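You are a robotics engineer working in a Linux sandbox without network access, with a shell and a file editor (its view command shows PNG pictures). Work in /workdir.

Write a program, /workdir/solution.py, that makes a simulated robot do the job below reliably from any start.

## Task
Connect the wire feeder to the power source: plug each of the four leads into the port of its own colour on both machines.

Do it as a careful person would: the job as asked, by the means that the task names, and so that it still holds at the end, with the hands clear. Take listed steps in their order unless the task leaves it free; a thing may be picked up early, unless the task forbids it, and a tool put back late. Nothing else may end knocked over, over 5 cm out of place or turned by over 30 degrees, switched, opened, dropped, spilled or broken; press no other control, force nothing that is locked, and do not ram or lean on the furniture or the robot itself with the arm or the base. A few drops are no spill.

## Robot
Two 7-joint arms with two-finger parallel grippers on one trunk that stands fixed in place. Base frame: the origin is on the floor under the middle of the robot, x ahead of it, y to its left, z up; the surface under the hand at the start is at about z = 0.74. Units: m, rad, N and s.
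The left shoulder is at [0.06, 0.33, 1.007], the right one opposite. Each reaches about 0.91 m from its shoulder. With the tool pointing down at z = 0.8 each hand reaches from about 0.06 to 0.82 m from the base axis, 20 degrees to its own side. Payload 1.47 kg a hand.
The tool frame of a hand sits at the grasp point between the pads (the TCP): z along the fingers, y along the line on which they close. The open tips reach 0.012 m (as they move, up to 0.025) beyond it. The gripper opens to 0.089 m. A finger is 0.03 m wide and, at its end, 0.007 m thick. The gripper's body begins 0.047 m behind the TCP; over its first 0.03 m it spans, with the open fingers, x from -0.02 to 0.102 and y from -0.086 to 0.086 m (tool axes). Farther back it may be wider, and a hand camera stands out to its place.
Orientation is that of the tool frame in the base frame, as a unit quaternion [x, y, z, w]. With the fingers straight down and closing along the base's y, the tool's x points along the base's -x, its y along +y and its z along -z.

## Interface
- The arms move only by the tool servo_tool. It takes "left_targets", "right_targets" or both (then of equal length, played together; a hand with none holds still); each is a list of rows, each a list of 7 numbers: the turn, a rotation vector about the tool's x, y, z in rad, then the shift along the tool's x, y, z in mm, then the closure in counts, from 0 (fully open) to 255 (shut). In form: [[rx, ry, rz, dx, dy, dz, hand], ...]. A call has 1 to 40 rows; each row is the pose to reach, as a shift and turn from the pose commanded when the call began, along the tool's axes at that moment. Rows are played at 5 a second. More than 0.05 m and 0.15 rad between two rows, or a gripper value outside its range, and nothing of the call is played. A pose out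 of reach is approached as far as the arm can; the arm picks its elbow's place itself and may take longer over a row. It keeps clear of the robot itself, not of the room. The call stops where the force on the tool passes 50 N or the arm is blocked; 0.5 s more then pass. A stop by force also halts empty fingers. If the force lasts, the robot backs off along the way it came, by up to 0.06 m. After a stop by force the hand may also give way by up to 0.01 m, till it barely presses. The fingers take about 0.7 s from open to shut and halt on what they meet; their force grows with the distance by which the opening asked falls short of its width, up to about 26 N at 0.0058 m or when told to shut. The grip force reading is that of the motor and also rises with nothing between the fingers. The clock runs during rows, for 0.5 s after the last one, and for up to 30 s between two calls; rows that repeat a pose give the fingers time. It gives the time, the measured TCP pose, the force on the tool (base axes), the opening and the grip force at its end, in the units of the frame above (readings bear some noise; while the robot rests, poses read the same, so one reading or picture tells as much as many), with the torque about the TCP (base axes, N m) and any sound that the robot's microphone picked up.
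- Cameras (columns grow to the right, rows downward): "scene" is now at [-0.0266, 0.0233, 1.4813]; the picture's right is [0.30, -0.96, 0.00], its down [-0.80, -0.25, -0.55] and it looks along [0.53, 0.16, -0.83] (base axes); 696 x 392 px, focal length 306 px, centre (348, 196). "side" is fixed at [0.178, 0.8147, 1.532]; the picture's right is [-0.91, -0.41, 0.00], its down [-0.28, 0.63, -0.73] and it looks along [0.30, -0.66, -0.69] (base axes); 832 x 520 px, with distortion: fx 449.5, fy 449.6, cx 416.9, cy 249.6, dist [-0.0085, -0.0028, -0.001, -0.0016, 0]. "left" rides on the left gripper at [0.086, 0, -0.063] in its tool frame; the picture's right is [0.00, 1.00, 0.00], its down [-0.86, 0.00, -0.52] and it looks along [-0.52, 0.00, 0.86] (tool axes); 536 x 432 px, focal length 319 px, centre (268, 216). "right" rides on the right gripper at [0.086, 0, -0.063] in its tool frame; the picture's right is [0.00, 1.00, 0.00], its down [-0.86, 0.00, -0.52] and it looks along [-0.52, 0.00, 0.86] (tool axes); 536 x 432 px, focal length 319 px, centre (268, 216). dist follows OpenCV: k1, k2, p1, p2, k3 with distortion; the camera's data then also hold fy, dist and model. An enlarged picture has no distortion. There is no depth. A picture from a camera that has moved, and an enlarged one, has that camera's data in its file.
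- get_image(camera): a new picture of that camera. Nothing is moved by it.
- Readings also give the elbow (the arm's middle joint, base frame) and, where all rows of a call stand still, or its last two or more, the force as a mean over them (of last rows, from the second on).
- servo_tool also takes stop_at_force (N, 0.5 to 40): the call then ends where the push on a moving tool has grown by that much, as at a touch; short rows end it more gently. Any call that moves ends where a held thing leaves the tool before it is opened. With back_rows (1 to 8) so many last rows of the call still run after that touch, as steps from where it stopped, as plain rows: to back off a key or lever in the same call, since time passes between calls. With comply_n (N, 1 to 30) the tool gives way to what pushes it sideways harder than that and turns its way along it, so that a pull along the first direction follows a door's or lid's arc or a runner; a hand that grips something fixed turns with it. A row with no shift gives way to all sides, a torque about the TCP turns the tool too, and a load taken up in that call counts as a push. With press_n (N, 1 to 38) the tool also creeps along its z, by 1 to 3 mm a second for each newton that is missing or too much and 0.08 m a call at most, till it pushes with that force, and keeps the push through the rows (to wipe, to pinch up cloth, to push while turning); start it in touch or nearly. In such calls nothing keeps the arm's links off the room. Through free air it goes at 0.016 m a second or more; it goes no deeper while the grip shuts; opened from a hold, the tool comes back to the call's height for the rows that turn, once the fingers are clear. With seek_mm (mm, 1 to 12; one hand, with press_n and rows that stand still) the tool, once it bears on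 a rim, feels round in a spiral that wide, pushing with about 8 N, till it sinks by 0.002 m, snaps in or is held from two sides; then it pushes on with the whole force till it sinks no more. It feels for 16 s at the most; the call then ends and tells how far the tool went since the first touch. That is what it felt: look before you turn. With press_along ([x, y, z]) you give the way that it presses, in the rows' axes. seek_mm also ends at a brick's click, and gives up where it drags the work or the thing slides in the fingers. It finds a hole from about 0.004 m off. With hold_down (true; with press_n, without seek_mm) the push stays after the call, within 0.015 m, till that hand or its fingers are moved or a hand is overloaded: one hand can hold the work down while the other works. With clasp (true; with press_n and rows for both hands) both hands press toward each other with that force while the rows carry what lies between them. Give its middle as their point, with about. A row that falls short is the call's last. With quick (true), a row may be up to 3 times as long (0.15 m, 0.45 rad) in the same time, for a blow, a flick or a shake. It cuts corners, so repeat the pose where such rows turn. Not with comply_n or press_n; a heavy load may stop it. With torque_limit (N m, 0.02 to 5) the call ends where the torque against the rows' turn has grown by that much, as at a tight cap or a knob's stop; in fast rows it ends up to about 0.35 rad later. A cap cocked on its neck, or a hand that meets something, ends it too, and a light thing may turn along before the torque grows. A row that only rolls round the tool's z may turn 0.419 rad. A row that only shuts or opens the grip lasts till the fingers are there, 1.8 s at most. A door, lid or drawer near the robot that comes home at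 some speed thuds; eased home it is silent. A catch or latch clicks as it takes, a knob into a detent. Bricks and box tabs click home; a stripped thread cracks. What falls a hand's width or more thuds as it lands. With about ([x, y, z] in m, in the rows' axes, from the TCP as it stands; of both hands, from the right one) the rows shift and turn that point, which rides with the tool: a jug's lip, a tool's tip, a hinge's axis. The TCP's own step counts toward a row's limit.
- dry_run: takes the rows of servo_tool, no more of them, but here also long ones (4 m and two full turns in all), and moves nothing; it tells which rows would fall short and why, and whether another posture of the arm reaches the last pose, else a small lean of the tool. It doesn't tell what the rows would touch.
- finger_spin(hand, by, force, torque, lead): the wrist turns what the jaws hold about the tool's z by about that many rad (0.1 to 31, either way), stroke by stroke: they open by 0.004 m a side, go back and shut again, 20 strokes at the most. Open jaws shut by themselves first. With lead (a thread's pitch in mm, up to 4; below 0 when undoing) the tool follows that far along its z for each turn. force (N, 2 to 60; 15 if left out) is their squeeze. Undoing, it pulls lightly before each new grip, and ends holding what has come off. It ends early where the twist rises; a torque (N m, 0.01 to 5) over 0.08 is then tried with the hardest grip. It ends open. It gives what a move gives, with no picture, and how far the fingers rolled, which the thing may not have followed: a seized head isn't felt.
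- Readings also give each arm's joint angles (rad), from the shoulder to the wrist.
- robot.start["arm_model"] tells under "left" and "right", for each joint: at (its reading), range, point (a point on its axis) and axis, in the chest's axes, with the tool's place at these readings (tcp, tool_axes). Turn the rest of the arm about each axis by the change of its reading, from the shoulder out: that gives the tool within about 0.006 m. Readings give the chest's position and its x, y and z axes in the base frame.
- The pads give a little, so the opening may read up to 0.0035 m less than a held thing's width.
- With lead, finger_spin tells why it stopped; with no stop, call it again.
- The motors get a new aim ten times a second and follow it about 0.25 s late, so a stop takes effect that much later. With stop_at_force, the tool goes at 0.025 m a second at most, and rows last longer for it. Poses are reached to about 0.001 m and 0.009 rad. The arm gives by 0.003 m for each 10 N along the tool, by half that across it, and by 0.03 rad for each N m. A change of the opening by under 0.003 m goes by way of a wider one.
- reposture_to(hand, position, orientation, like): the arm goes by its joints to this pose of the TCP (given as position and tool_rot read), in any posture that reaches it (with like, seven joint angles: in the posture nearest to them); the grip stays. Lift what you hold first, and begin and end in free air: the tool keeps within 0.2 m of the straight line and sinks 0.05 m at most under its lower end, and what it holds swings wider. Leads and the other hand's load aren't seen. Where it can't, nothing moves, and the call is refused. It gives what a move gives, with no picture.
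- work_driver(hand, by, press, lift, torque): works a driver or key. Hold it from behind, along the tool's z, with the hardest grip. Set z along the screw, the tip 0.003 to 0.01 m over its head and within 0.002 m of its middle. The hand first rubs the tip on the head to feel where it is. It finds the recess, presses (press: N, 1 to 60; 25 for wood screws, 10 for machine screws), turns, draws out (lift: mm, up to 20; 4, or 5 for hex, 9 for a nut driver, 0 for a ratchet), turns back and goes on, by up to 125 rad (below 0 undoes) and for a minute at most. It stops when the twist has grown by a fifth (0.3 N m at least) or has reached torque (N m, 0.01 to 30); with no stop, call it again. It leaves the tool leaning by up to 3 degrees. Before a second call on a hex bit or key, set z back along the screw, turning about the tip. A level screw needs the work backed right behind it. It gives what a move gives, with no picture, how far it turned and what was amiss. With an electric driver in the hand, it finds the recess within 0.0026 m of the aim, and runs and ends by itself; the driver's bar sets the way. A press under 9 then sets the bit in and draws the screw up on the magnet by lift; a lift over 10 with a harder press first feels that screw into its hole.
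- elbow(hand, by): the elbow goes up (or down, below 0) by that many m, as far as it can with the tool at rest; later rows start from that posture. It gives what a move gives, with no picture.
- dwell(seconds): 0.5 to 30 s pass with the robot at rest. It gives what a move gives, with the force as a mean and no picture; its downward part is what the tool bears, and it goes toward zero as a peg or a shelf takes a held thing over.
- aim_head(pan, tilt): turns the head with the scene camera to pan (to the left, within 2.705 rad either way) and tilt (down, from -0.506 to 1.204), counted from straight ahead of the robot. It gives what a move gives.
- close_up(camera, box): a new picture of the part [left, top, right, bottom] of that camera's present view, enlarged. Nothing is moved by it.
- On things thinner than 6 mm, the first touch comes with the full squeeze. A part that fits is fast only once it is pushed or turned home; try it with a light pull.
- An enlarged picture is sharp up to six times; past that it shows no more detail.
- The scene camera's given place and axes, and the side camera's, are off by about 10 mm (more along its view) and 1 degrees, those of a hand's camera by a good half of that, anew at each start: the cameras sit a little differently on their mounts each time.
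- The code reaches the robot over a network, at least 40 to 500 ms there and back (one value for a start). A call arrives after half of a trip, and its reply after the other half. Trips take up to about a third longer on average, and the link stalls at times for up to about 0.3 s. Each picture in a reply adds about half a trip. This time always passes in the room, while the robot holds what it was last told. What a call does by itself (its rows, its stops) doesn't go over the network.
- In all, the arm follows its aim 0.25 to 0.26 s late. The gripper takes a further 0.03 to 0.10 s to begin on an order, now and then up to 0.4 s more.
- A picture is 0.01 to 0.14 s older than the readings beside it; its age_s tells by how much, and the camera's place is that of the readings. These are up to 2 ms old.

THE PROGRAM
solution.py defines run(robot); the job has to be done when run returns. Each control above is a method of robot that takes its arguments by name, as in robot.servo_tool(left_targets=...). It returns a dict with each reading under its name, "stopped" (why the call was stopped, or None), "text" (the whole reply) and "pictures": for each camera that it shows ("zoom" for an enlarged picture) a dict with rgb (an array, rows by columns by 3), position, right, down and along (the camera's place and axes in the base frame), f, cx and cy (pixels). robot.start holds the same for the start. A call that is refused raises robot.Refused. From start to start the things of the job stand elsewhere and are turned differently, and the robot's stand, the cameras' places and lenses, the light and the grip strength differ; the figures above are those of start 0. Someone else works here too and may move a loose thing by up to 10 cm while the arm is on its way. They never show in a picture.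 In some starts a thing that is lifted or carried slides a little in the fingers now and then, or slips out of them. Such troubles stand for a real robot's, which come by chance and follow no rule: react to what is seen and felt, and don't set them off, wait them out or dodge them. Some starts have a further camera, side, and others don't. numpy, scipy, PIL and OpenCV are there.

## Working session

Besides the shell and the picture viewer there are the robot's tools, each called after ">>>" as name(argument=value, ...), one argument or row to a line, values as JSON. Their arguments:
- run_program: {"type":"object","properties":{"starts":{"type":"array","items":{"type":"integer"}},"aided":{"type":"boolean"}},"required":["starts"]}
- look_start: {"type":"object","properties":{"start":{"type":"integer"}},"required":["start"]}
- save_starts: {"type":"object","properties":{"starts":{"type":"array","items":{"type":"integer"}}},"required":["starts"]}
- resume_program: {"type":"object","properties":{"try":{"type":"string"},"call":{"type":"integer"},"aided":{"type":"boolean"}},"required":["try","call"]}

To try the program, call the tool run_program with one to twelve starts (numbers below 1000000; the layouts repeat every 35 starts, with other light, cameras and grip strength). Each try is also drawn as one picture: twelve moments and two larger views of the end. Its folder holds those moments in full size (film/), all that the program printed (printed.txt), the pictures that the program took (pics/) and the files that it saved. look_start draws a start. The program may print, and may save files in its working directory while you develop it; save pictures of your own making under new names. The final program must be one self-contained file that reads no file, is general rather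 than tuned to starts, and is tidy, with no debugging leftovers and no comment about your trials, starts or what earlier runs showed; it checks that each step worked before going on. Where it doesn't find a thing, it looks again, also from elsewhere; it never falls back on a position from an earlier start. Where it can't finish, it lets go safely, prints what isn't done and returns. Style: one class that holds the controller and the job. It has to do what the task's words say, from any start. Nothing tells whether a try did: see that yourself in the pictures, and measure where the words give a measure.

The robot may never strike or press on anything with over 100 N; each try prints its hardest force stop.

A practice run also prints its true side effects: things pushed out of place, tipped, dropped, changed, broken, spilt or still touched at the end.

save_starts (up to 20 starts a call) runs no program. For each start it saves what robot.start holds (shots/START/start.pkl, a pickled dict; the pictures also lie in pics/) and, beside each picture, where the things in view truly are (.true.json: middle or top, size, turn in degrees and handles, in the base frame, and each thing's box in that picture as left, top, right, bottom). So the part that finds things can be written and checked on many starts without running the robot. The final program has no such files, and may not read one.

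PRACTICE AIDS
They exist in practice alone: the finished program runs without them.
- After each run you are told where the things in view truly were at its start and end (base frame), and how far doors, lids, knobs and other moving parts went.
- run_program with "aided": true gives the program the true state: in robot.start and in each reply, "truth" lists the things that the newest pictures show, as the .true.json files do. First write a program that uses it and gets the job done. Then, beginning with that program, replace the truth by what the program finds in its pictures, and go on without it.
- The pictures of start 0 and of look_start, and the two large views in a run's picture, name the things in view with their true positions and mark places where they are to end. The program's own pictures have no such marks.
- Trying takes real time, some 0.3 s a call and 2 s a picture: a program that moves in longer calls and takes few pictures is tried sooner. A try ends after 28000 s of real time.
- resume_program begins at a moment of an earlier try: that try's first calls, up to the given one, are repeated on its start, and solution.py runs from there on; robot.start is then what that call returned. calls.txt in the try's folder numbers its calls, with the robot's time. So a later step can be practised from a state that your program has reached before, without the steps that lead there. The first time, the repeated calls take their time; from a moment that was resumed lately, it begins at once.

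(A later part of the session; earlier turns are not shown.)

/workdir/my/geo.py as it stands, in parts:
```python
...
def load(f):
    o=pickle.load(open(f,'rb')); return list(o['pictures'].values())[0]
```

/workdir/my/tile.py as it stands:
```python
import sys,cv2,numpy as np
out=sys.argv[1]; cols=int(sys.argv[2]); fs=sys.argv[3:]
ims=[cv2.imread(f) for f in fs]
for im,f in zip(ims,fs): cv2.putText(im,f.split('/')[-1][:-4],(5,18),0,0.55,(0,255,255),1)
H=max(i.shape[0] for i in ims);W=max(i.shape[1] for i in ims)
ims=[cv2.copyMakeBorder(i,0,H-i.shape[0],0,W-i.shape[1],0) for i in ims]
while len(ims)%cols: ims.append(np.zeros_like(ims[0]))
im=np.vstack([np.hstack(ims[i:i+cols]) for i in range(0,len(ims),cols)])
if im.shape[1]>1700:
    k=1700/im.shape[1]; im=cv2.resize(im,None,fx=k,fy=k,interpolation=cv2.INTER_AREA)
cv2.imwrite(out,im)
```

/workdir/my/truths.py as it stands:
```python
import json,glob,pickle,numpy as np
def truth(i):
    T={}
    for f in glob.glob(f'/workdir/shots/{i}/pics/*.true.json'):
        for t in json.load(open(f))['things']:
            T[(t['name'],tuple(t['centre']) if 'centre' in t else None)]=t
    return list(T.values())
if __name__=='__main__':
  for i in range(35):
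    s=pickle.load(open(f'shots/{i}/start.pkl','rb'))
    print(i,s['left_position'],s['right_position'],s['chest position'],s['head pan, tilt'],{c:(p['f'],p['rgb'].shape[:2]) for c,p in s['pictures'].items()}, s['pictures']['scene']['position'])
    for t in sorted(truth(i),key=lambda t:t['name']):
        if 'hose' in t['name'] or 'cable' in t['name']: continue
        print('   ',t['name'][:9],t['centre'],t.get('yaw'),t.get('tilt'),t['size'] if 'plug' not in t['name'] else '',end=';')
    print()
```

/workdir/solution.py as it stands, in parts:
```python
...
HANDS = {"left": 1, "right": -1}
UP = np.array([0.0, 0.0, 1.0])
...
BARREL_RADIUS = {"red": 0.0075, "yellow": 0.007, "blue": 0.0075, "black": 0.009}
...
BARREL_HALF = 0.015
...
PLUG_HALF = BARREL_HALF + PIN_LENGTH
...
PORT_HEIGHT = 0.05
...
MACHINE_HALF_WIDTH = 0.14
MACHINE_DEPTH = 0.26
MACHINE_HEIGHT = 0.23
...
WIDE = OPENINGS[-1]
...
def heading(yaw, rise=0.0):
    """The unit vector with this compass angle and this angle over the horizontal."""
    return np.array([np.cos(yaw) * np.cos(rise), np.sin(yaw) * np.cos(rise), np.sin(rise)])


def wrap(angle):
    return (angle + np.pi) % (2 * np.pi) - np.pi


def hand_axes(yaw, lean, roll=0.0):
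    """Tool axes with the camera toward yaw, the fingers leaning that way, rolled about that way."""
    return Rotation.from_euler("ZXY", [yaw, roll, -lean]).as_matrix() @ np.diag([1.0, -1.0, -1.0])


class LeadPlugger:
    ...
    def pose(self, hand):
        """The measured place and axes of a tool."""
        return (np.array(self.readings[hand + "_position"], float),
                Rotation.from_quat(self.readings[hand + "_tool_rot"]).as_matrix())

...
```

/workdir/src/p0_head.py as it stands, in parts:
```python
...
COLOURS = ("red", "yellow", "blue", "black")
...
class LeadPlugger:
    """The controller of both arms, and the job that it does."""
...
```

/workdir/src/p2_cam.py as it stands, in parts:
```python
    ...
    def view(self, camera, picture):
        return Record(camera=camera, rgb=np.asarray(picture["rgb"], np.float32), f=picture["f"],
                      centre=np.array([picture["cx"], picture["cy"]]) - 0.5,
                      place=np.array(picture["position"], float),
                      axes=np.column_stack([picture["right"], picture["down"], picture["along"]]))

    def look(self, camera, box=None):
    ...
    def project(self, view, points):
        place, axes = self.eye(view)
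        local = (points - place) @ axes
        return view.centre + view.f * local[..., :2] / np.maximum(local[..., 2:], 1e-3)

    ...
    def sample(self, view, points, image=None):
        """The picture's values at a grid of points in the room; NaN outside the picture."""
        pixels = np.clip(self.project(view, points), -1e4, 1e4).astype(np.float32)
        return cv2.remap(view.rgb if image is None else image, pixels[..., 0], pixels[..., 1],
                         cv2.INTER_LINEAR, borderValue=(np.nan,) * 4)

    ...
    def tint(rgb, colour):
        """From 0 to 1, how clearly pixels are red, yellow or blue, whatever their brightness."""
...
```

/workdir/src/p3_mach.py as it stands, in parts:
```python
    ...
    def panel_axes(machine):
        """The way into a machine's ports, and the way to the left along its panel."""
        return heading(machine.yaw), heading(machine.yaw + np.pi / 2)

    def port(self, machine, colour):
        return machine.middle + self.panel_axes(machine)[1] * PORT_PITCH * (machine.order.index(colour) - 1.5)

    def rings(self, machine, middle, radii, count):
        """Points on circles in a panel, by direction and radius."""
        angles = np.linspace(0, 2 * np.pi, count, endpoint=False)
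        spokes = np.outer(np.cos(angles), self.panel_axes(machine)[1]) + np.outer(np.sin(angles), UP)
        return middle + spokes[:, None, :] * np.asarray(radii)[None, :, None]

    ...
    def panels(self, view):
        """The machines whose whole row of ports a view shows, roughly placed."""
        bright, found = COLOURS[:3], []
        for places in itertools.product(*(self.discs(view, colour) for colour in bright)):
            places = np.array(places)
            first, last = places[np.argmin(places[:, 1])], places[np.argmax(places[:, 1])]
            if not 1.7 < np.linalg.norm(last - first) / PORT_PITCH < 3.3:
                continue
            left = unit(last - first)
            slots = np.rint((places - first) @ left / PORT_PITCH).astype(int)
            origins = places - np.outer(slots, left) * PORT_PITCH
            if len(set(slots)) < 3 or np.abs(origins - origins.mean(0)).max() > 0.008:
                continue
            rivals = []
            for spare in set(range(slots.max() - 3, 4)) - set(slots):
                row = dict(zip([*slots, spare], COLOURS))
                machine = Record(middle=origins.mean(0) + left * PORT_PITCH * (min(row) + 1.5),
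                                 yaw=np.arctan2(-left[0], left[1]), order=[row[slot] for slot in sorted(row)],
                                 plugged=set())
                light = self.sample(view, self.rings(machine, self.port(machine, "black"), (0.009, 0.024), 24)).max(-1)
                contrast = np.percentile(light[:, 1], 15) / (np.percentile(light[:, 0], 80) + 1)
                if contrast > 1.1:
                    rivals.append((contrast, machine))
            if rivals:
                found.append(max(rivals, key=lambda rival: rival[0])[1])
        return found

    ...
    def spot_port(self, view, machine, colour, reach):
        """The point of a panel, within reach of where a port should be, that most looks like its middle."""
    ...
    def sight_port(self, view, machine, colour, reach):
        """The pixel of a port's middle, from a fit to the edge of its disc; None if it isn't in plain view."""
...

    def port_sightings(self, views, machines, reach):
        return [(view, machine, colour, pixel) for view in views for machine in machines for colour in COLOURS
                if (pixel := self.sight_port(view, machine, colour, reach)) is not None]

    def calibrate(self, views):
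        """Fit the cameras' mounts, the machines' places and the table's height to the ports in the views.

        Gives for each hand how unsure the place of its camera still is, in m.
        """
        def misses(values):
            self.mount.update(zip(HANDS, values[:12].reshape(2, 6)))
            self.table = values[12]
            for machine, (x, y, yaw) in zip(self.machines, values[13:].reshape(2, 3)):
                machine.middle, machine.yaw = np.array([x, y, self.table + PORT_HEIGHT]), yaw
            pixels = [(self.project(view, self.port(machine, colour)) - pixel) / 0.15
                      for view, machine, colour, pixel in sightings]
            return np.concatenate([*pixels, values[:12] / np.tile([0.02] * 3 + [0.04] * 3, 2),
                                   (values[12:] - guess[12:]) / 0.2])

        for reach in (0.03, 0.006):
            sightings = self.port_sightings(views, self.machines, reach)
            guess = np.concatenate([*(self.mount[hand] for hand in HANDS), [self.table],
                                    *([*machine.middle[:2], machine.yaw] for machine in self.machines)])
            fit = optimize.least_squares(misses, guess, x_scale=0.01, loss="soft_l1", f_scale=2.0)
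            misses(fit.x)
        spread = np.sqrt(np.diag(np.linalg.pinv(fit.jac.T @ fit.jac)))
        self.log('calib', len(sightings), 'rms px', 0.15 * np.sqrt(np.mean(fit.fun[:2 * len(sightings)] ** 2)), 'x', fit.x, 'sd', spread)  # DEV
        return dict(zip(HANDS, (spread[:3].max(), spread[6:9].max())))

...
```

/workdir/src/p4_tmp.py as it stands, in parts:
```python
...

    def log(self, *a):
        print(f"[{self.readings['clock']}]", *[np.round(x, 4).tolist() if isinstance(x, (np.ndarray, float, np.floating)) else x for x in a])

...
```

```bash
cd /workdir; python3 - <<'E'
p='src/p3_mach.py'; s=open(p).read()
s=s.replace('''    def port_sightings(self, views, machines, reach):
        return [(view, machine, colour, pixel) for view in views for machine in machines for colour in COLOURS
                if (pixel := self.sight_port(view, machine, colour, reach)) is not None]
''','''    def port_sightings(self, view, afresh):
        """The ports that a view shows: found afresh, or looked up where the machines are thought to be."""
        sightings = []
        for shown in self.panels(view) if afresh else self.machines:
            machine = min(self.machines, key=lambda known: np.linalg.norm(known.middle - shown.middle))
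            for colour in COLOURS:
                pixel = self.sight_port(view, shown, colour, 0.006)
                if pixel is not None:
                    sightings.append((view, machine, colour, pixel))
        return sightings
''')
s=s.replace('''        for reach in (0.03, 0.006):
            sightings = self.port_sightings(views, self.machines, reach)
''','''        for afresh in (True, False):
            sightings = [sighting for view in views for sighting in self.port_sightings(view, afresh)]
''')
open(p,'w').write(s)
E
cat src/p0_head.py src/p1_ctrl.py src/p2_cam.py src/p3_mach.py src/p4_tmp.py > solution.py
cat > my/a.py <<'E'
import sys; sys.path[:0]=['my','.']
import pickle, numpy as np, solution as S, time
from scipy import optimize
np.set_printoptions(precision=2,suppress=True,linewidth=200)
for i in (19,28,32):
    s=pickle.load(open(f'shots/{i}/start.pkl','rb')); D=pickle.load(open(f'runs/006_start{i}/data.pkl','rb'))
    J=S.LeadPlugger(S.Record(start=s)); J.machines=D['rough']; V=D['views']
    for v in V: v.rgb=v.rgb.astype(np.float32)
    t=time.time(); print([len(J.panels(v)) for v in V]); J.calibrate(V); print(time.time()-t)
    sg=[x for v in V for x in J.port_sightings(v,False)]
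    def f(x):
        J.mount.update(zip(S.HANDS,x[:12].reshape(2,6)))
        for m,(a,b,y) in zip(J.machines,x[13:19].reshape(2,3)): m.middle=np.array([a,b,x[12]+.05]); m.yaw=y
        S.PORT_PITCH=x[19]
        r=[]
        for v,m,c,p in sg:
            k=v.camera=='left'; d=J.project(v,J.port(m,c))-v.centre
            r.append(v.centre+d*(1+x[20+k]+x[22+k]*(d@d)/319**2)-p)
        return np.concatenate(r)
    x0=np.concatenate([J.mount['left'],J.mount['right'],[J.table],*([*m.middle[:2],m.yaw] for m in J.machines),[.064,0,0,0,0]])
    r=optimize.least_squares(f,x0,x_scale=.01,loss='soft_l1',f_scale=.2)
    print('free',r.x*1000,np.sqrt(np.mean(r.fun**2)))
    for v in V:
        print(v.camera[0],np.array([r.fun[2*k:2*k+2] for k,q in enumerate(sg) if q[0] is v]).T.ravel())
    S.PORT_PITCH=.064
E
python3 my/a.py; cd runs/006_start32/pics;  python3 /workdir/my/tile.py /workdir/my/t.png 4 $(ls *_left.png *_right.png | grep -v 000_)
```

```text
[1, 1, 1, 1, 1, 1, 0, 1, 1, 1, 1, 1]
[0.0] calib 60 rms px 0.1175 x [0.0005, -0.003, 0.0026, -0.0121, 0.0056, 0.0002, 0.0039, -0.0019, 0.0083, 0.0029, 0.0042, -0.0092, 0.7401, 0.5102, 0.183, 0.1704, 0.5217, -0.1391, 0.0633] sd [0.0002, 0.0002, 0.0001, 0.0005, 0.0004, 0.0004, 0.0001, 0.0002, 0.0001, 0.0004, 0.0003, 0.0003, 0.0001, 0.0, 0.0001, 0.0005, 0.0001, 0.0001, 0.0006]
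1.1520411968231201
free [   0.65   -3.31    3.31  -13.15    5.13    0.37    4.04   -1.79    7.97    3.02    4.02   -9.06  740.17  510.19  182.98  170.21  521.66 -139.15   63.23   64.03    1.     -2.73   -0.17   -1.86] 0.09495488118562276
l [-0.02 -0.04 -0.12 -0.14  0.12  0.02  0.03  0.07  0.12  0.11]
r [ 0.05  0.05 -0.03 -0.07  0.04  0.02  0.02 -0.06 -0.06  0.07 -0.06 -0.08 -0.11 -0.09]
l [ 0.06  0.12  0.11  0.12  0.08 -0.08 -0.01 -0.03 -0.   -0.03]
l [-0.07  0.04 -0.06 -0.02 -0.1  -0.02 -0.03 -0.04]
l [-0.08  0.06 -0.09 -0.1  -0.13 -0.08 -0.11 -0.11]
l [-0.01  0.13  0.01  0.16  0.02  0.07  0.04  0.1 ]
l [ 0.   -0.02 -0.07 -0.12 -0.03 -0.11  0.06  0.01  0.08  0.13 -0.05 -0.04]
r [-0.01  0.17  0.17  0.1   0.14  0.06  0.29  0.22  0.29  0.18]
r [-0.11 -0.04 -0.08 -0.03 -0.17 -0.16 -0.19 -0.18]
r [-0.09  0.03 -0.01  0.05  0.1   0.16  0.12  0.14]
r [-0.04 -0.03 -0.06 -0.02  0.01 -0.04 -0.06 -0.08]
r [-0.07  0.07 -0.18 -0.02  0.02  0.07 -0.02  0.03  0.03 -0.   -0.09 -0.03 -0.08  0.11 -0.05  0.03]
[2, 2, 0, 0, 0, 1, 0, 0, 0, 1, 1, 0]
[0.0] calib 62 rms px 0.2288 x [0.0012, -0.0091, -0.0079, 0.0093, 0.0024, 0.0077, 0.0003, 0.0005, 0.002, -0.0024, 0.0046, 0.0015, 0.7403, 0.6921, 0.2674, 0.2604, 0.7214, -0.0662, 0.0667] sd [0.0002, 0.0002, 0.0001, 0.0004, 0.0004, 0.0004, 0.0001, 0.0002, 0.0001, 0.0004, 0.0003, 0.0003, 0.0001, 0.0001, 0.0001, 0.0005, 0.0001, 0.0001, 0.0005]
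1.2276861667633057
free [  1.2   -9.04  -8.55   9.34   2.73   7.29   0.06   0.66   2.39  -2.     4.9    1.5  740.17 692.11 267.37 260.83 721.35 -66.05  66.65  63.88  -0.17   1.36  -0.12   9.41] 0.15284419234509908
l [ 0.07  0.05  0.04  0.03 -0.06  0.28  0.14  0.23  0.11  0.06  0.17  0.21 -0.02 -0.07 -0.02 -0.04]
r [-0.05 -0.04 -0.06 -0.02  0.2   0.08  0.16  0.11  0.04  0.08  0.04  0.03 -0.12 -0.05 -0.06 -0.03]
l [-0.21 -0.09 -0.08 -0.07  0.01 -0.15 -0.28 -0.14 -0.15 -0.23]
l [-0.13 -0.13 -0.19 -0.25 -0.1  -0.09 -0.04 -0.12]
l [-0.21  0.01  0.05  0.02  0.05  0.16]
l [ 0.13  0.22  0.4   0.41  0.1   0.    0.06 -0.03]
l [-0.4  -0.12  0.18 -0.4   0.05  0.13  0.1  -0.03  0.32  0.17]
r [ 0.63  0.1   0.2   0.13  0.16  0.08 -0.    0.11  0.02  0.05]
r [-0.18 -0.06 -0.21 -0.14 -0.11 -0.04 -0.09 -0.08]
r [ 0.05 -0.04 -0.04 -0.   -0.03 -0.05 -0.01 -0.03]
r [ 0.06  0.12 -0.02  0.05 -0.04  0.03 -0.03  0.  ]
r [-0.27  0.01 -0.32  0.07 -0.13 -0.14 -0.2  -0.05  0.02 -0.01  0.28  0.    0.12  0.06]
[2, 1, 1, 1, 1, 0, 1, 1, 1, 1, 0]
[0.0] calib 58 rms px 0.2121 x [0.0053, -0.0017, 0.0088, -0.0085, 0.0023, -0.0052, 0.0022, 0.0021, -0.0072, -0.0053, -0.0008, -0.0159, 0.7405, 0.5727, 0.2932, 0.2129, 0.6133, -0.0109, -0.3259] sd [0.0002, 0.0002, 0.0001, 0.0004, 0.0004, 0.0004, 0.0002, 0.0002, 0.0001, 0.0006, 0.0004, 0.0004, 0.0001, 0.0001, 0.0001, 0.0006, 0.0001, 0.0001, 0.0007]
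1.0110411643981934
free [   5.57   -1.61    8.82   -8.21    2.04   -4.81    2.11    2.56   -7.4    -4.18   -0.59  -16.05  740.34  572.69  293.    212.73  613.11  -10.79 -325.57   63.84    2.78    1.     -1.2     1.49] 0.16887809430412778
l [0.1  0.32 0.16 0.07 0.04 0.21 0.1  0.1  0.11 0.25 0.09 0.24 0.02 0.09 0.02 0.05]
r [-0.04 -0.03 -0.05  0.07 -0.03 -0.    0.01  0.04 -0.07 -0.04 -0.08 -0.01]
l [ 0.05  0.11  0.03 -0.06  0.09 -0.23 -0.36 -0.26 -0.33  0.02]
l [-0.13 -0.13 -0.1  -0.21  0.18  0.19  0.19  0.11]
l [-0.08 -0.08 -0.09 -0.19 -0.1  -0.15 -0.11 -0.11]
l [ 0.36  0.55  0.22 -0.09  0.18  0.23  0.09 -0.01]
l [-0.03 -0.22  0.03  0.03 -0.22 -0.17 -0.11 -0.11 -0.31 -0.06 -0.04  0.04 -0.04 -0.02]
r [ 0.29  0.07  0.14  0.01  0.06 -0.25 -0.17 -0.08 -0.22 -0.21]
r [-0.02  0.19 -0.05  0.03  0.08 -0.06  0.09  0.01]
r [ 0.03  0.25 -0.07  0.05 -0.15  0.02 -0.14 -0.1 ]
r [-0.11 -0.06  0.04 -0.27 -0.15 -0.27 -0.22  0.16  0.12  0.25  0.46  0.33  0.36  0.33]
```

View /workdir/my/t.png

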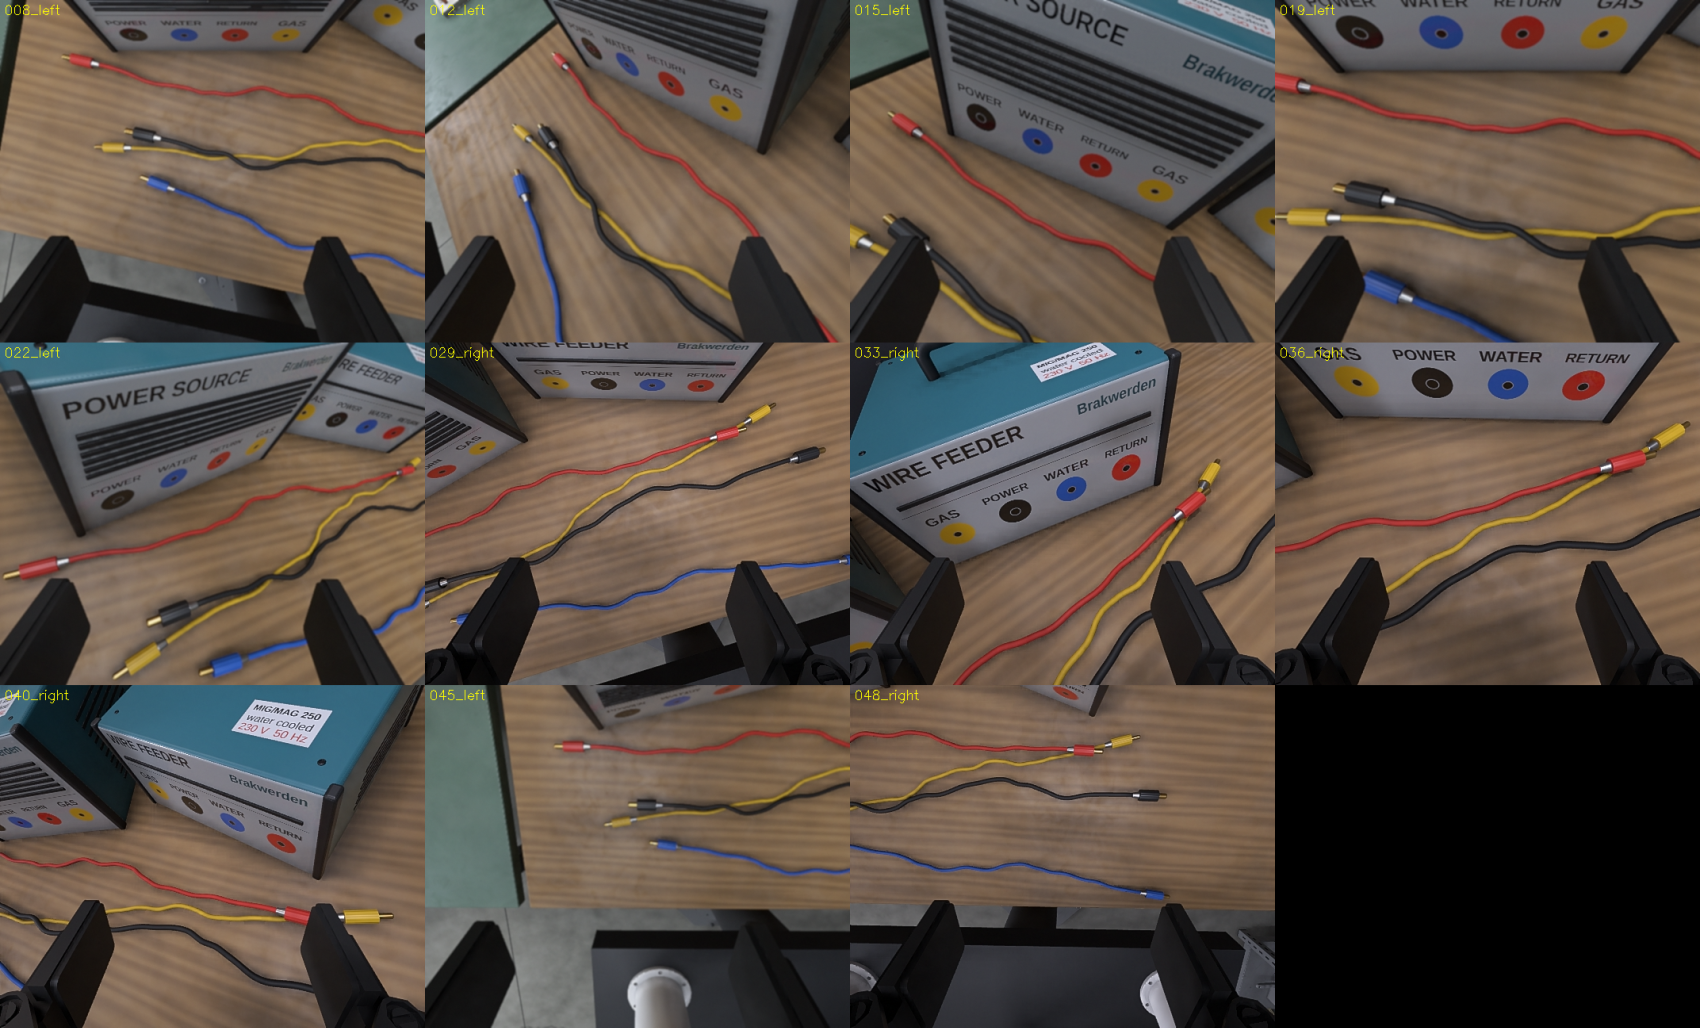

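```bash
cd /workdir; python3 - <<'E'
p='src/p3_mach.py'; s=open(p).read()
s=s.replace('''                light = self.sample(view, self.rings(machine, self.port(machine, "black"), (0.009, 0.024), 24)).max(-1)
                contrast = np.percentile(light[:, 1], 15) / (np.percentile(light[:, 0], 80) + 1)
                if contrast > 1.1:
                    rivals.append((contrast, machine))
            if rivals:
                found.append(max(rivals, key=lambda rival: rival[0])[1])
''','''                black = self.spot_port(view, machine, "black", 0.012)
                if black is not None:
                    light = np.nan_to_num(self.sample(view, self.rings(machine, black, (0.01, 0.023), 24))).max(-1)
                    rivals.append((np.percentile(light[:, 1], 30) / (np.percentile(light[:, 0], 80) + 1), machine))
            contrast, machine = max(rivals, key=lambda rival: rival[0], default=(0.0, None))
            if contrast > 1.15:
                found.append(machine)
''')
open(p,'w').write(s)
p='src/p4_tmp.py'; s=open(p).read()
a=s.index("    def log(")
open('src/p4_room.py','w').write("    # ----------------------------------------------------------------- clearance\n\n"+s[:a])
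open('src/p9_tmp.py','w').write(s[a:])
E
rm src/p4_tmp.py
cat > src/p5_leads.py <<'E'
    # --------------------------------------------------------------------- leads

    def without_fingers(self, view):
        """A hand camera's picture with NaN where its own fingers are."""
        place, axes = view.tool
        half = view.opening / 2
        tip = np.interp(view.opening, (0.03, 0.06, WIDE), (0.026, 0.023, 0.014))
        corners = np.array([(x, half + y, tip - z) for x in (-0.017, 0.017)
                            for y, z in ((-0.001, 0.0), (0.009, 0.0), (0.016, 0.01), (0.035, 0.06), (-0.001, 0.06))])
        image = view.rgb.copy()
        for side in (1, -1):
            pixels = self.project(view, place + (corners * (1, side, 1)) @ axes.T)
            cv2.fillConvexPoly(image, cv2.convexHull(np.rint(pixels).astype(np.int32)), (np.nan,) * 3)
        return image

    def screens(self):
        """The corners of the bodies that hide the table: the machines and the plugs in their ports."""
        for machine in self.machines:
            frame = np.array([*self.panel_axes(machine), UP])
            width = MACHINE_HALF_WIDTH + 0.003
            yield machine.middle + np.array(list(itertools.product(
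                (-0.006, MACHINE_DEPTH), (-width, width), (-PORT_HEIGHT, MACHINE_HEIGHT - PORT_HEIGHT)))) @ frame
            for colour in machine.plugged:
                yield self.port(machine, colour) + np.array(list(itertools.product(
                    (-2 * BARREL_HALF, 0.0), (-0.01, 0.01), (-0.01, 0.01)))) @ frame

    def chart(self, views, middle, extent, cell):
        """A map of the table from hand views: how much each cell looks like each lead, and where it is bare."""
        origin = middle[:2] - extent
        x, y = np.meshgrid(*(origin[k] + cell * np.arange(int(2 * extent[k] / cell)) for k in (0, 1)), indexing="ij")
        level = self.table + 0.0075
        grid = np.dstack([x, y, np.full_like(x, level)])
        layers = np.zeros((5, *x.shape), np.float32)
        nearest = np.full(x.shape, np.inf)
        for view in views:
            eye = self.eye(view)[0]
            rgb = self.sample(view, grid, self.without_fingers(view))
            for corners in self.screens():
                drop = np.maximum(eye[2] - corners[:, 2:], 0.02)
                shadow = eye[:2] + (corners[:, :2] - eye[:2]) * (eye[2] - level) / drop
                outline = cv2.convexHull(np.rint((shadow - origin) / cell).astype(np.int32)[:, ::-1].copy())
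                cv2.fillConvexPoly(rgb, outline, (np.nan,) * 3)
            rgb = cv2.GaussianBlur(rgb, (3, 3), 0.6)
            seen = ~np.isnan(rgb[..., 0])
            rgb = np.nan_to_num(rgb)
            tints = [self.tint(rgb, colour) for colour in COLOURS[:3]]
            tinted = np.max(tints, axis=0)
            warmth = np.maximum(rgb[..., 0] - 0.6 * rgb[..., 2], 0)
            around = ndimage.grey_closing(ndimage.uniform_filter(warmth * (1 - tinted), int(0.004 / cell)),
                                          int(0.05 / cell))
            black = np.clip(0.5 + (0.5 - warmth / (around + 1)) / 0.3, 0, 1) * np.clip(1.5 - 3 * tinted, 0, 1)
            wood = (rgb[..., 0] > 1.03 * rgb[..., 1]) & (rgb[..., 0] > 1.2 * rgb[..., 2])
            distance = np.where(seen, np.hypot(x - eye[0], y - eye[1]), np.inf)
            better = distance < nearest
            layers[:, better] = np.array([*tints, black, wood & (np.maximum(tinted, black) < 0.5)])[:, better]
            nearest = np.minimum(nearest, distance)
        bare = cv2.medianBlur(layers[4].astype(np.uint8), 5)
        return Record(origin=origin, cell=cell, like=dict(zip(COLOURS, layers)), lead=layers[:4].max(0),
                      room=cell * cv2.distanceTransform(bare, cv2.DIST_L2, 5))

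    @staticmethod
    def read(chart, layer, points):
        cells = np.moveaxis((points[..., :2] - chart.origin) / chart.cell, -1, 0)
        return ndimage.map_coordinates(layer, cells, order=1)

    @staticmethod
    def spread(place, yaw, along, across):
        """A grid of points on the table, at distances along and across a heading from a place."""
        return (place[:2] + np.asarray(along)[:, None, None] * heading(yaw)[:2]
                + np.asarray(across)[None, :, None] * heading(yaw + np.pi / 2)[:2])

    def fit_plug(self, chart, colour, place):
        """The plug that best explains the chart near a place, with a score of how well it does."""
        radius, layer = BARREL_RADIUS[colour], chart.like[colour]
        along, across = np.arange(-0.0215, 0.022, 0.001), np.arange(-radius - 0.0045, radius + 0.005, 0.001)
        u, v = np.abs(along)[:, None], np.abs(across)[None, :]
        barrel, flanks = (u < BARREL_HALF) & (v < radius), (u < BARREL_HALF) & (v > radius)
        shoulders = (u > BARREL_HALF) & (v > 0.6 * radius)
        weights = (1.0 * barrel - 0.7 * flanks - 0.7 * shoulders) / barrel.sum()

        def misfit(pose):
            return -np.sum(weights * self.read(chart, layer, self.spread(pose[:2] / 1000, pose[2] / 20, along, across)))

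        guess = min((np.array([*(1000 * (place + shift * heading(yaw)[:2])), 20 * yaw])
                     for yaw in np.arange(12) * np.pi / 12 for shift in (-0.006, 0.0, 0.006)), key=misfit)
        fit = optimize.minimize(misfit, guess, method="Nelder-Mead", options={
            "initial_simplex": np.vstack([guess, guess + 2 * np.eye(3)]), "xatol": 0.05, "fatol": 1e-3})
        place, yaw = fit.x[:2] / 1000, fit.x[2] / 20

        def trace(layer, way, distances, width):
            points = self.spread(place, way, distances, np.linspace(-width, width, 7))
            return self.read(chart, layer, points).max(1).mean()

        tails = [trace(layer, way, -np.linspace(0.029, 0.042, 8), 0.005) for way in (yaw, yaw + np.pi)]
        pins = [trace(chart.like["yellow"], way, np.linspace(0.019, 0.025, 5), 0.002) for way in (yaw, yaw + np.pi)]
        end = int(np.argmax(np.array(tails) + 0.7 * np.array(pins)))
        patch = self.read(chart, layer, self.spread(place, yaw, along, across))
        ends = max(patch[shoulders & (side * along[:, None] > 0.018) & (v < radius)].mean() for side in (1, -1))
        fullness = min(patch[barrel & (side * across > 0.45 * radius) & (half * along[:, None] > 0)].mean()
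                       for side in (1, -1) for half in (1, -1))
        return Record(colour=colour, place=np.append(place, self.table + radius), yaw=wrap(yaw + np.pi * end),
                      parts=np.round([-fit.fun, fullness, ends, tails[end], tails[1 - end], pins[end], pins[1 - end]], 2),  # DEV
                      score=0.5 * (fullness - fit.fun) + 0.3 * (min(tails[end], 0.8) - 0.8) - 0.2 * ends)

    def find_plugs(self, chart, colour):
        """The loose plugs of a colour that a chart shows, the surest first."""
        layer = chart.like[colour]
        blob = (cv2.GaussianBlur(layer, (0, 0), 0.65 * BARREL_RADIUS[colour] / chart.cell)
                - 0.6 * ndimage.uniform_filter(layer, int(0.05 / chart.cell)))
        peaks = np.argwhere((blob == ndimage.maximum_filter(blob, int(0.02 / chart.cell))) & (blob > 0.45))
        plugs = []
        for peak in sorted(peaks, key=lambda peak: -blob[tuple(peak)])[:14]:
            place = chart.origin + peak * chart.cell
            around = self.spread(place, 0.0, *[np.linspace(-0.03, 0.03, 9)] * 2)
            if np.mean(self.read(chart, chart.room, around) > 0) > 0.2:
                plugs.append(self.fit_plug(chart, colour, place))
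        self.cands = plugs  # DEV
        kept = []
        for plug in sorted(plugs, key=lambda plug: -plug.score):
            if plug.score > 0.55 and all(np.linalg.norm(plug.place - other.place) > 0.02 for other in kept):
                kept.append(plug)
        return kept

    def follow_cable(self, chart, plug):
        """Points along a plug's cable as (distance from the plug, place, heading toward the plug)."""
        place, yaw, missed, points = plug.place - PLUG_HALF * heading(plug.yaw), plug.yaw, 0, []
        bends = np.linspace(-0.6, 0.6, 25)
        for length in np.arange(PLUG_HALF + 0.01, 0.26, 0.01):
            fits = np.array([self.read(chart, chart.like[plug.colour], self.spread(
                place, yaw + bend, np.linspace(-0.016, -0.006, 5), np.linspace(-0.005, 0.005, 9))).mean(0)
                @ np.hanning(11)[1:-1] / 5 for bend in bends])
            best = np.argmax(fits - 0.15 * bends ** 2)
            missed = 0 if fits[best] > 0.35 else missed + 1
            if missed > 4:
                break
            yaw += 0.0 if missed else bends[best]
            place = place - 0.01 * heading(yaw)
            if not missed:
                points.append((length, place, yaw))
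        return points

E
cat > build.sh <<'E'
#!/bin/bash
cd /workdir; cat src/p*.py > solution.py; python3 -m py_compile solution.py
E
chmod +x build.sh
python3 - <<'E'
p='/workdir/src/p2_cam.py'; s=open(p).read()
s=s.replace('''        return Record(camera=camera, rgb=np.asarray(picture["rgb"], np.float32), f=picture["f"],
                      centre=np.array([picture["cx"], picture["cy"]]) - 0.5,
                      place=np.array(picture["position"], float),
                      axes=np.column_stack([picture["right"], picture["down"], picture["along"]]))
''','''        view = Record(camera=camera, rgb=np.asarray(picture["rgb"], np.float32), f=picture["f"],
                      centre=np.array([picture["cx"], picture["cy"]]) - 0.5,
                      place=np.array(picture["position"], float),
                      axes=np.column_stack([picture["right"], picture["down"], picture["along"]]))
        if camera in HANDS:
            view.tool, view.opening = self.pose(camera), self.readings[camera + "_grip_width"]
        return view
''')
open(p,'w').write(s)
E
./build.sh
cat > my/vis.py <<'E'
import numpy as np, cv2
COL={'red':(0,0,255),'yellow':(0,220,255),'blue':(255,80,0),'black':(0,0,0)}
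def draw(chart,plugs=(),cables=()):
    im=np.where((chart.room>0)[...,None],np.array([190,200,210.]),np.array([130,130,130.]))
    for c in COL: a=chart.like[c][...,None]; im=im*(1-a)+a*np.array(COL[c])
    im=np.ascontiguousarray(im[::-1,::-1].astype(np.uint8)); H,W=im.shape[:2]
    px=lambda p:(int(W-1-(p[1]-chart.origin[1])/chart.cell),int(H-1-(p[0]-chart.origin[0])/chart.cell))
    for p in plugs:
        u=np.array([np.cos(p.yaw),np.sin(p.yaw),0])
        cv2.arrowedLine(im,px(p.place),px(p.place+0.04*u),(0,160,0),1); q=px(p.place)
        cv2.putText(im,'%.2f'%p.score,(q[0]-10,q[1]-12),0,0.4,(120,0,120),1)
    for c in cables:
        for _,p,_ in c: cv2.circle(im,px(p),1,(255,255,255),-1)
    return im
E
cat > my/a.py <<'E'
import sys; sys.path[:0]=['my','.']
import pickle, numpy as np, solution as S, time, cv2
from vis import draw
from truths import truth
np.set_printoptions(precision=2,suppress=True,linewidth=200)
ims=[]
for i in (19,28,32):
    s=pickle.load(open(f'shots/{i}/start.pkl','rb')); D=pickle.load(open(f'runs/006_start{i}/data.pkl','rb'))
    J=S.LeadPlugger(S.Record(start=s)); J.machines=D['rough']; V=D['views']; J.log=lambda *a:0
    for v in V+D['over']: v.rgb=v.rgb.astype(np.float32)
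    print([len(J.panels(v)) for v in V]); J.calibrate(V)
    for v in D['over']:
        A=S.hand_axes(0,.26); v.tool=(v.place-A@S.CAMERA_PLACE,A); v.opening=S.WIDE
    mid=np.mean([m.middle for m in J.machines],0)
    t=time.time(); ch=J.chart(D['over'],mid-[0.17,0,0],np.array([0.3,0.62]),0.00125); P=[]
    for c in S.COLOURS:
        P+=J.find_plugs(ch,c)
        for p in J.cands:
            T=min((t for t in truth(i) if t['name']==c+' plug'),key=lambda t:np.linalg.norm(t['centre']-p.place))
            e=1000*(p.place-T['centre'])
            if p.score>0.2: print(c,'%.2f'%p.score,p.parts,e[:2] if np.linalg.norm(e)<15 else 'FALSE',round(np.degrees(S.wrap(p.yaw-np.radians(T['yaw']+90)))))
    print(time.time()-t)
    ims.append(draw(ch,P,[J.follow_cable(ch,p) for p in P]))
cv2.imwrite('my/t.png',np.vstack(ims))
E
python3 my/a.py
```

```text
[1, 1, 1, 1, 1, 1, 0, 1, 1, 1, 1, 1]
red 0.87 [0.84 0.9  0.   1.   0.   0.06 0.  ] [0.5  1.76] 1
red 0.81 [0.8  0.83 0.   1.   0.   0.1  0.  ] [-0.16  0.21] 0
yellow 0.82 [0.8  0.85 0.   0.95 0.   0.   0.  ] [0.52 2.53] 0
yellow 0.72 [0.69 0.75 0.   0.92 0.   0.34 0.  ] [0.39 0.44] 0
yellow 0.26 [0.53 0.02 0.1  1.   1.   1.   1.  ] FALSE -170
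yellow 0.32 [0.53 0.14 0.09 1.   0.93 1.   1.  ] FALSE 16
yellow 0.25 [0.51 0.02 0.07 1.   0.   0.8  1.  ] FALSE -160
yellow 0.29 [0.5  0.11 0.07 1.   0.94 1.   1.  ] FALSE -168
blue 0.88 [0.88 0.88 0.   1.   0.   0.49 0.  ] [-0.34 -0.02] 0
blue 0.85 [0.87 0.83 0.   0.99 0.   0.   0.  ] [-0.31  2.36] 0
blue 0.23 [0.45 0.   0.   1.   0.78 0.   0.  ] FALSE 15
black 0.90 [0.88 0.92 0.03 1.   0.   0.   0.  ] [0.54 1.53] 0
black 0.38 [0.65 0.76 0.5  0.05 0.   0.   0.  ] FALSE 37
black 0.88 [0.85 0.92 0.03 1.   0.   0.07 0.  ] [ 0.65 -1.36] 0
black 0.65 [0.78 0.84 0.83 0.96 0.95 0.   0.  ] FALSE 89
black 0.49 [0.57 0.89 0.   0.   0.   0.   0.  ] FALSE -90
black 0.58 [0.78 0.74 0.86 0.93 0.   0.   0.  ] FALSE -92
black 0.56 [0.58 0.92 0.92 1.   0.92 0.   0.  ] FALSE -3
black 0.59 [0.73 0.77 0.83 0.96 0.45 0.   0.  ] FALSE -93
black 0.53 [0.54 0.9  0.93 1.   0.97 0.   0.  ] FALSE 176
black 0.46 [0.54 0.85 0.   0.   0.   0.   0.  ] FALSE -92
black 0.44 [0.51 0.85 0.   0.   0.   0.   0.  ] FALSE 90
black 0.42 [0.53 0.8  0.   0.   0.   0.   0.  ] FALSE -92
black 0.51 [0.54 0.81 0.83 0.95 0.88 0.   0.  ] FALSE 178
black 0.47 [0.64 0.44 0.36 0.97 0.97 0.   0.  ] FALSE 89
0.3317432403564453
[2, 2, 0, 0, 0, 1, 0, 0, 0, 1, 1, 0]
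red 0.91 [0.91 0.92 0.   1.   0.   0.08 0.  ] [0.25 1.74] 0
red 0.87 [0.85 0.89 0.   1.   0.   0.13 0.  ] [-0.3  -2.11] 2
yellow 0.85 [0.85 0.86 0.   0.87 0.   0.11 0.  ] [-0.37 -0.34] -1
yellow 0.82 [0.8  0.83 0.   0.97 0.   0.02 0.02] [ 0.15 -2.9 ] 1
yellow 0.33 [0.54 0.14 0.03 1.   0.41 0.8  1.  ] FALSE 5
yellow 0.33 [0.54 0.14 0.03 1.   0.4  0.81 1.  ] FALSE 5
yellow 0.30 [0.5  0.12 0.04 1.   1.   1.   1.  ] FALSE 177
blue 0.89 [0.85 0.97 0.09 1.   0.   0.15 0.  ] [-0.34  0.87] -2
blue 0.91 [0.86 0.96 0.   1.   0.   0.42 0.  ] [-0.22 -2.94] -1
blue 0.26 [0.49 0.05 0.06 1.   1.   0.   0.  ] FALSE 177
black 0.81 [0.82 0.98 0.44 1.   0.   0.2  0.  ] [ 0.27 -1.8 ] 2
black 0.63 [0.83 0.68 0.63 1.   0.   0.   0.  ] FALSE -91
black 0.82 [0.82 0.81 0.   1.   0.   0.   0.  ] [-0.03  2.09] 0
black 0.51 [0.68 0.67 0.79 0.89 0.79 0.   0.  ] FALSE -88
black 0.53 [0.68 0.71 0.81 0.82 0.65 0.   0.  ] FALSE 89
black 0.32 [0.5  0.21 0.15 0.83 0.81 0.   0.  ] FALSE 91
black 0.30 [0.51 0.18 0.23 0.89 0.87 0.   0.  ] FALSE 91
0.24137663841247559
[2, 1, 1, 1, 1, 1, 1, 1, 1, 1, 0]
red 0.94 [0.92 0.96 0.   1.   0.   0.25 0.  ] [0.88 2.18] 1
red 0.88 [0.88 0.89 0.   1.   0.   0.02 0.  ] [ 0.22 -1.3 ] 1
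yellow 0.77 [0.79 0.86 0.   0.61 0.   0.01 0.  ] [-0.32  1.03] 0
yellow 0.25 [0.49 0.04 0.08 0.86 0.8  1.   0.94] FALSE 15
yellow 0.41 [0.51 0.43 0.   0.59 0.   0.   0.  ] [-0.3  -1.08] -1
blue 0.90 [0.86 0.94 0.01 1.   0.   0.   0.  ] [-0.2  -2.83] -1
blue 0.53 [0.69 0.36 0.01 1.   0.   0.   0.  ] [0.41 3.1 ] 4
blue 0.33 [0.52 0.14 0.02 1.   0.61 0.   0.  ] FALSE -2
blue 0.26 [0.49 0.05 0.03 1.   0.99 0.   0.  ] FALSE 171
blue 0.27 [0.48 0.07 0.04 1.   1.   0.   0.  ] FALSE 0
black 0.77 [0.75 0.96 0.46 1.   0.   0.04 0.  ] [-0.66 -2.54] -2
black 0.61 [0.78 0.66 0.57 0.87 0.   0.   0.  ] FALSE -89
black 0.79 [0.81 0.85 0.19 1.   0.   0.03 0.  ] [0.26 0.67] 0
black 0.56 [0.69 0.66 0.61 0.8  0.74 0.   0.  ] FALSE -91
0.21943974494934082
```

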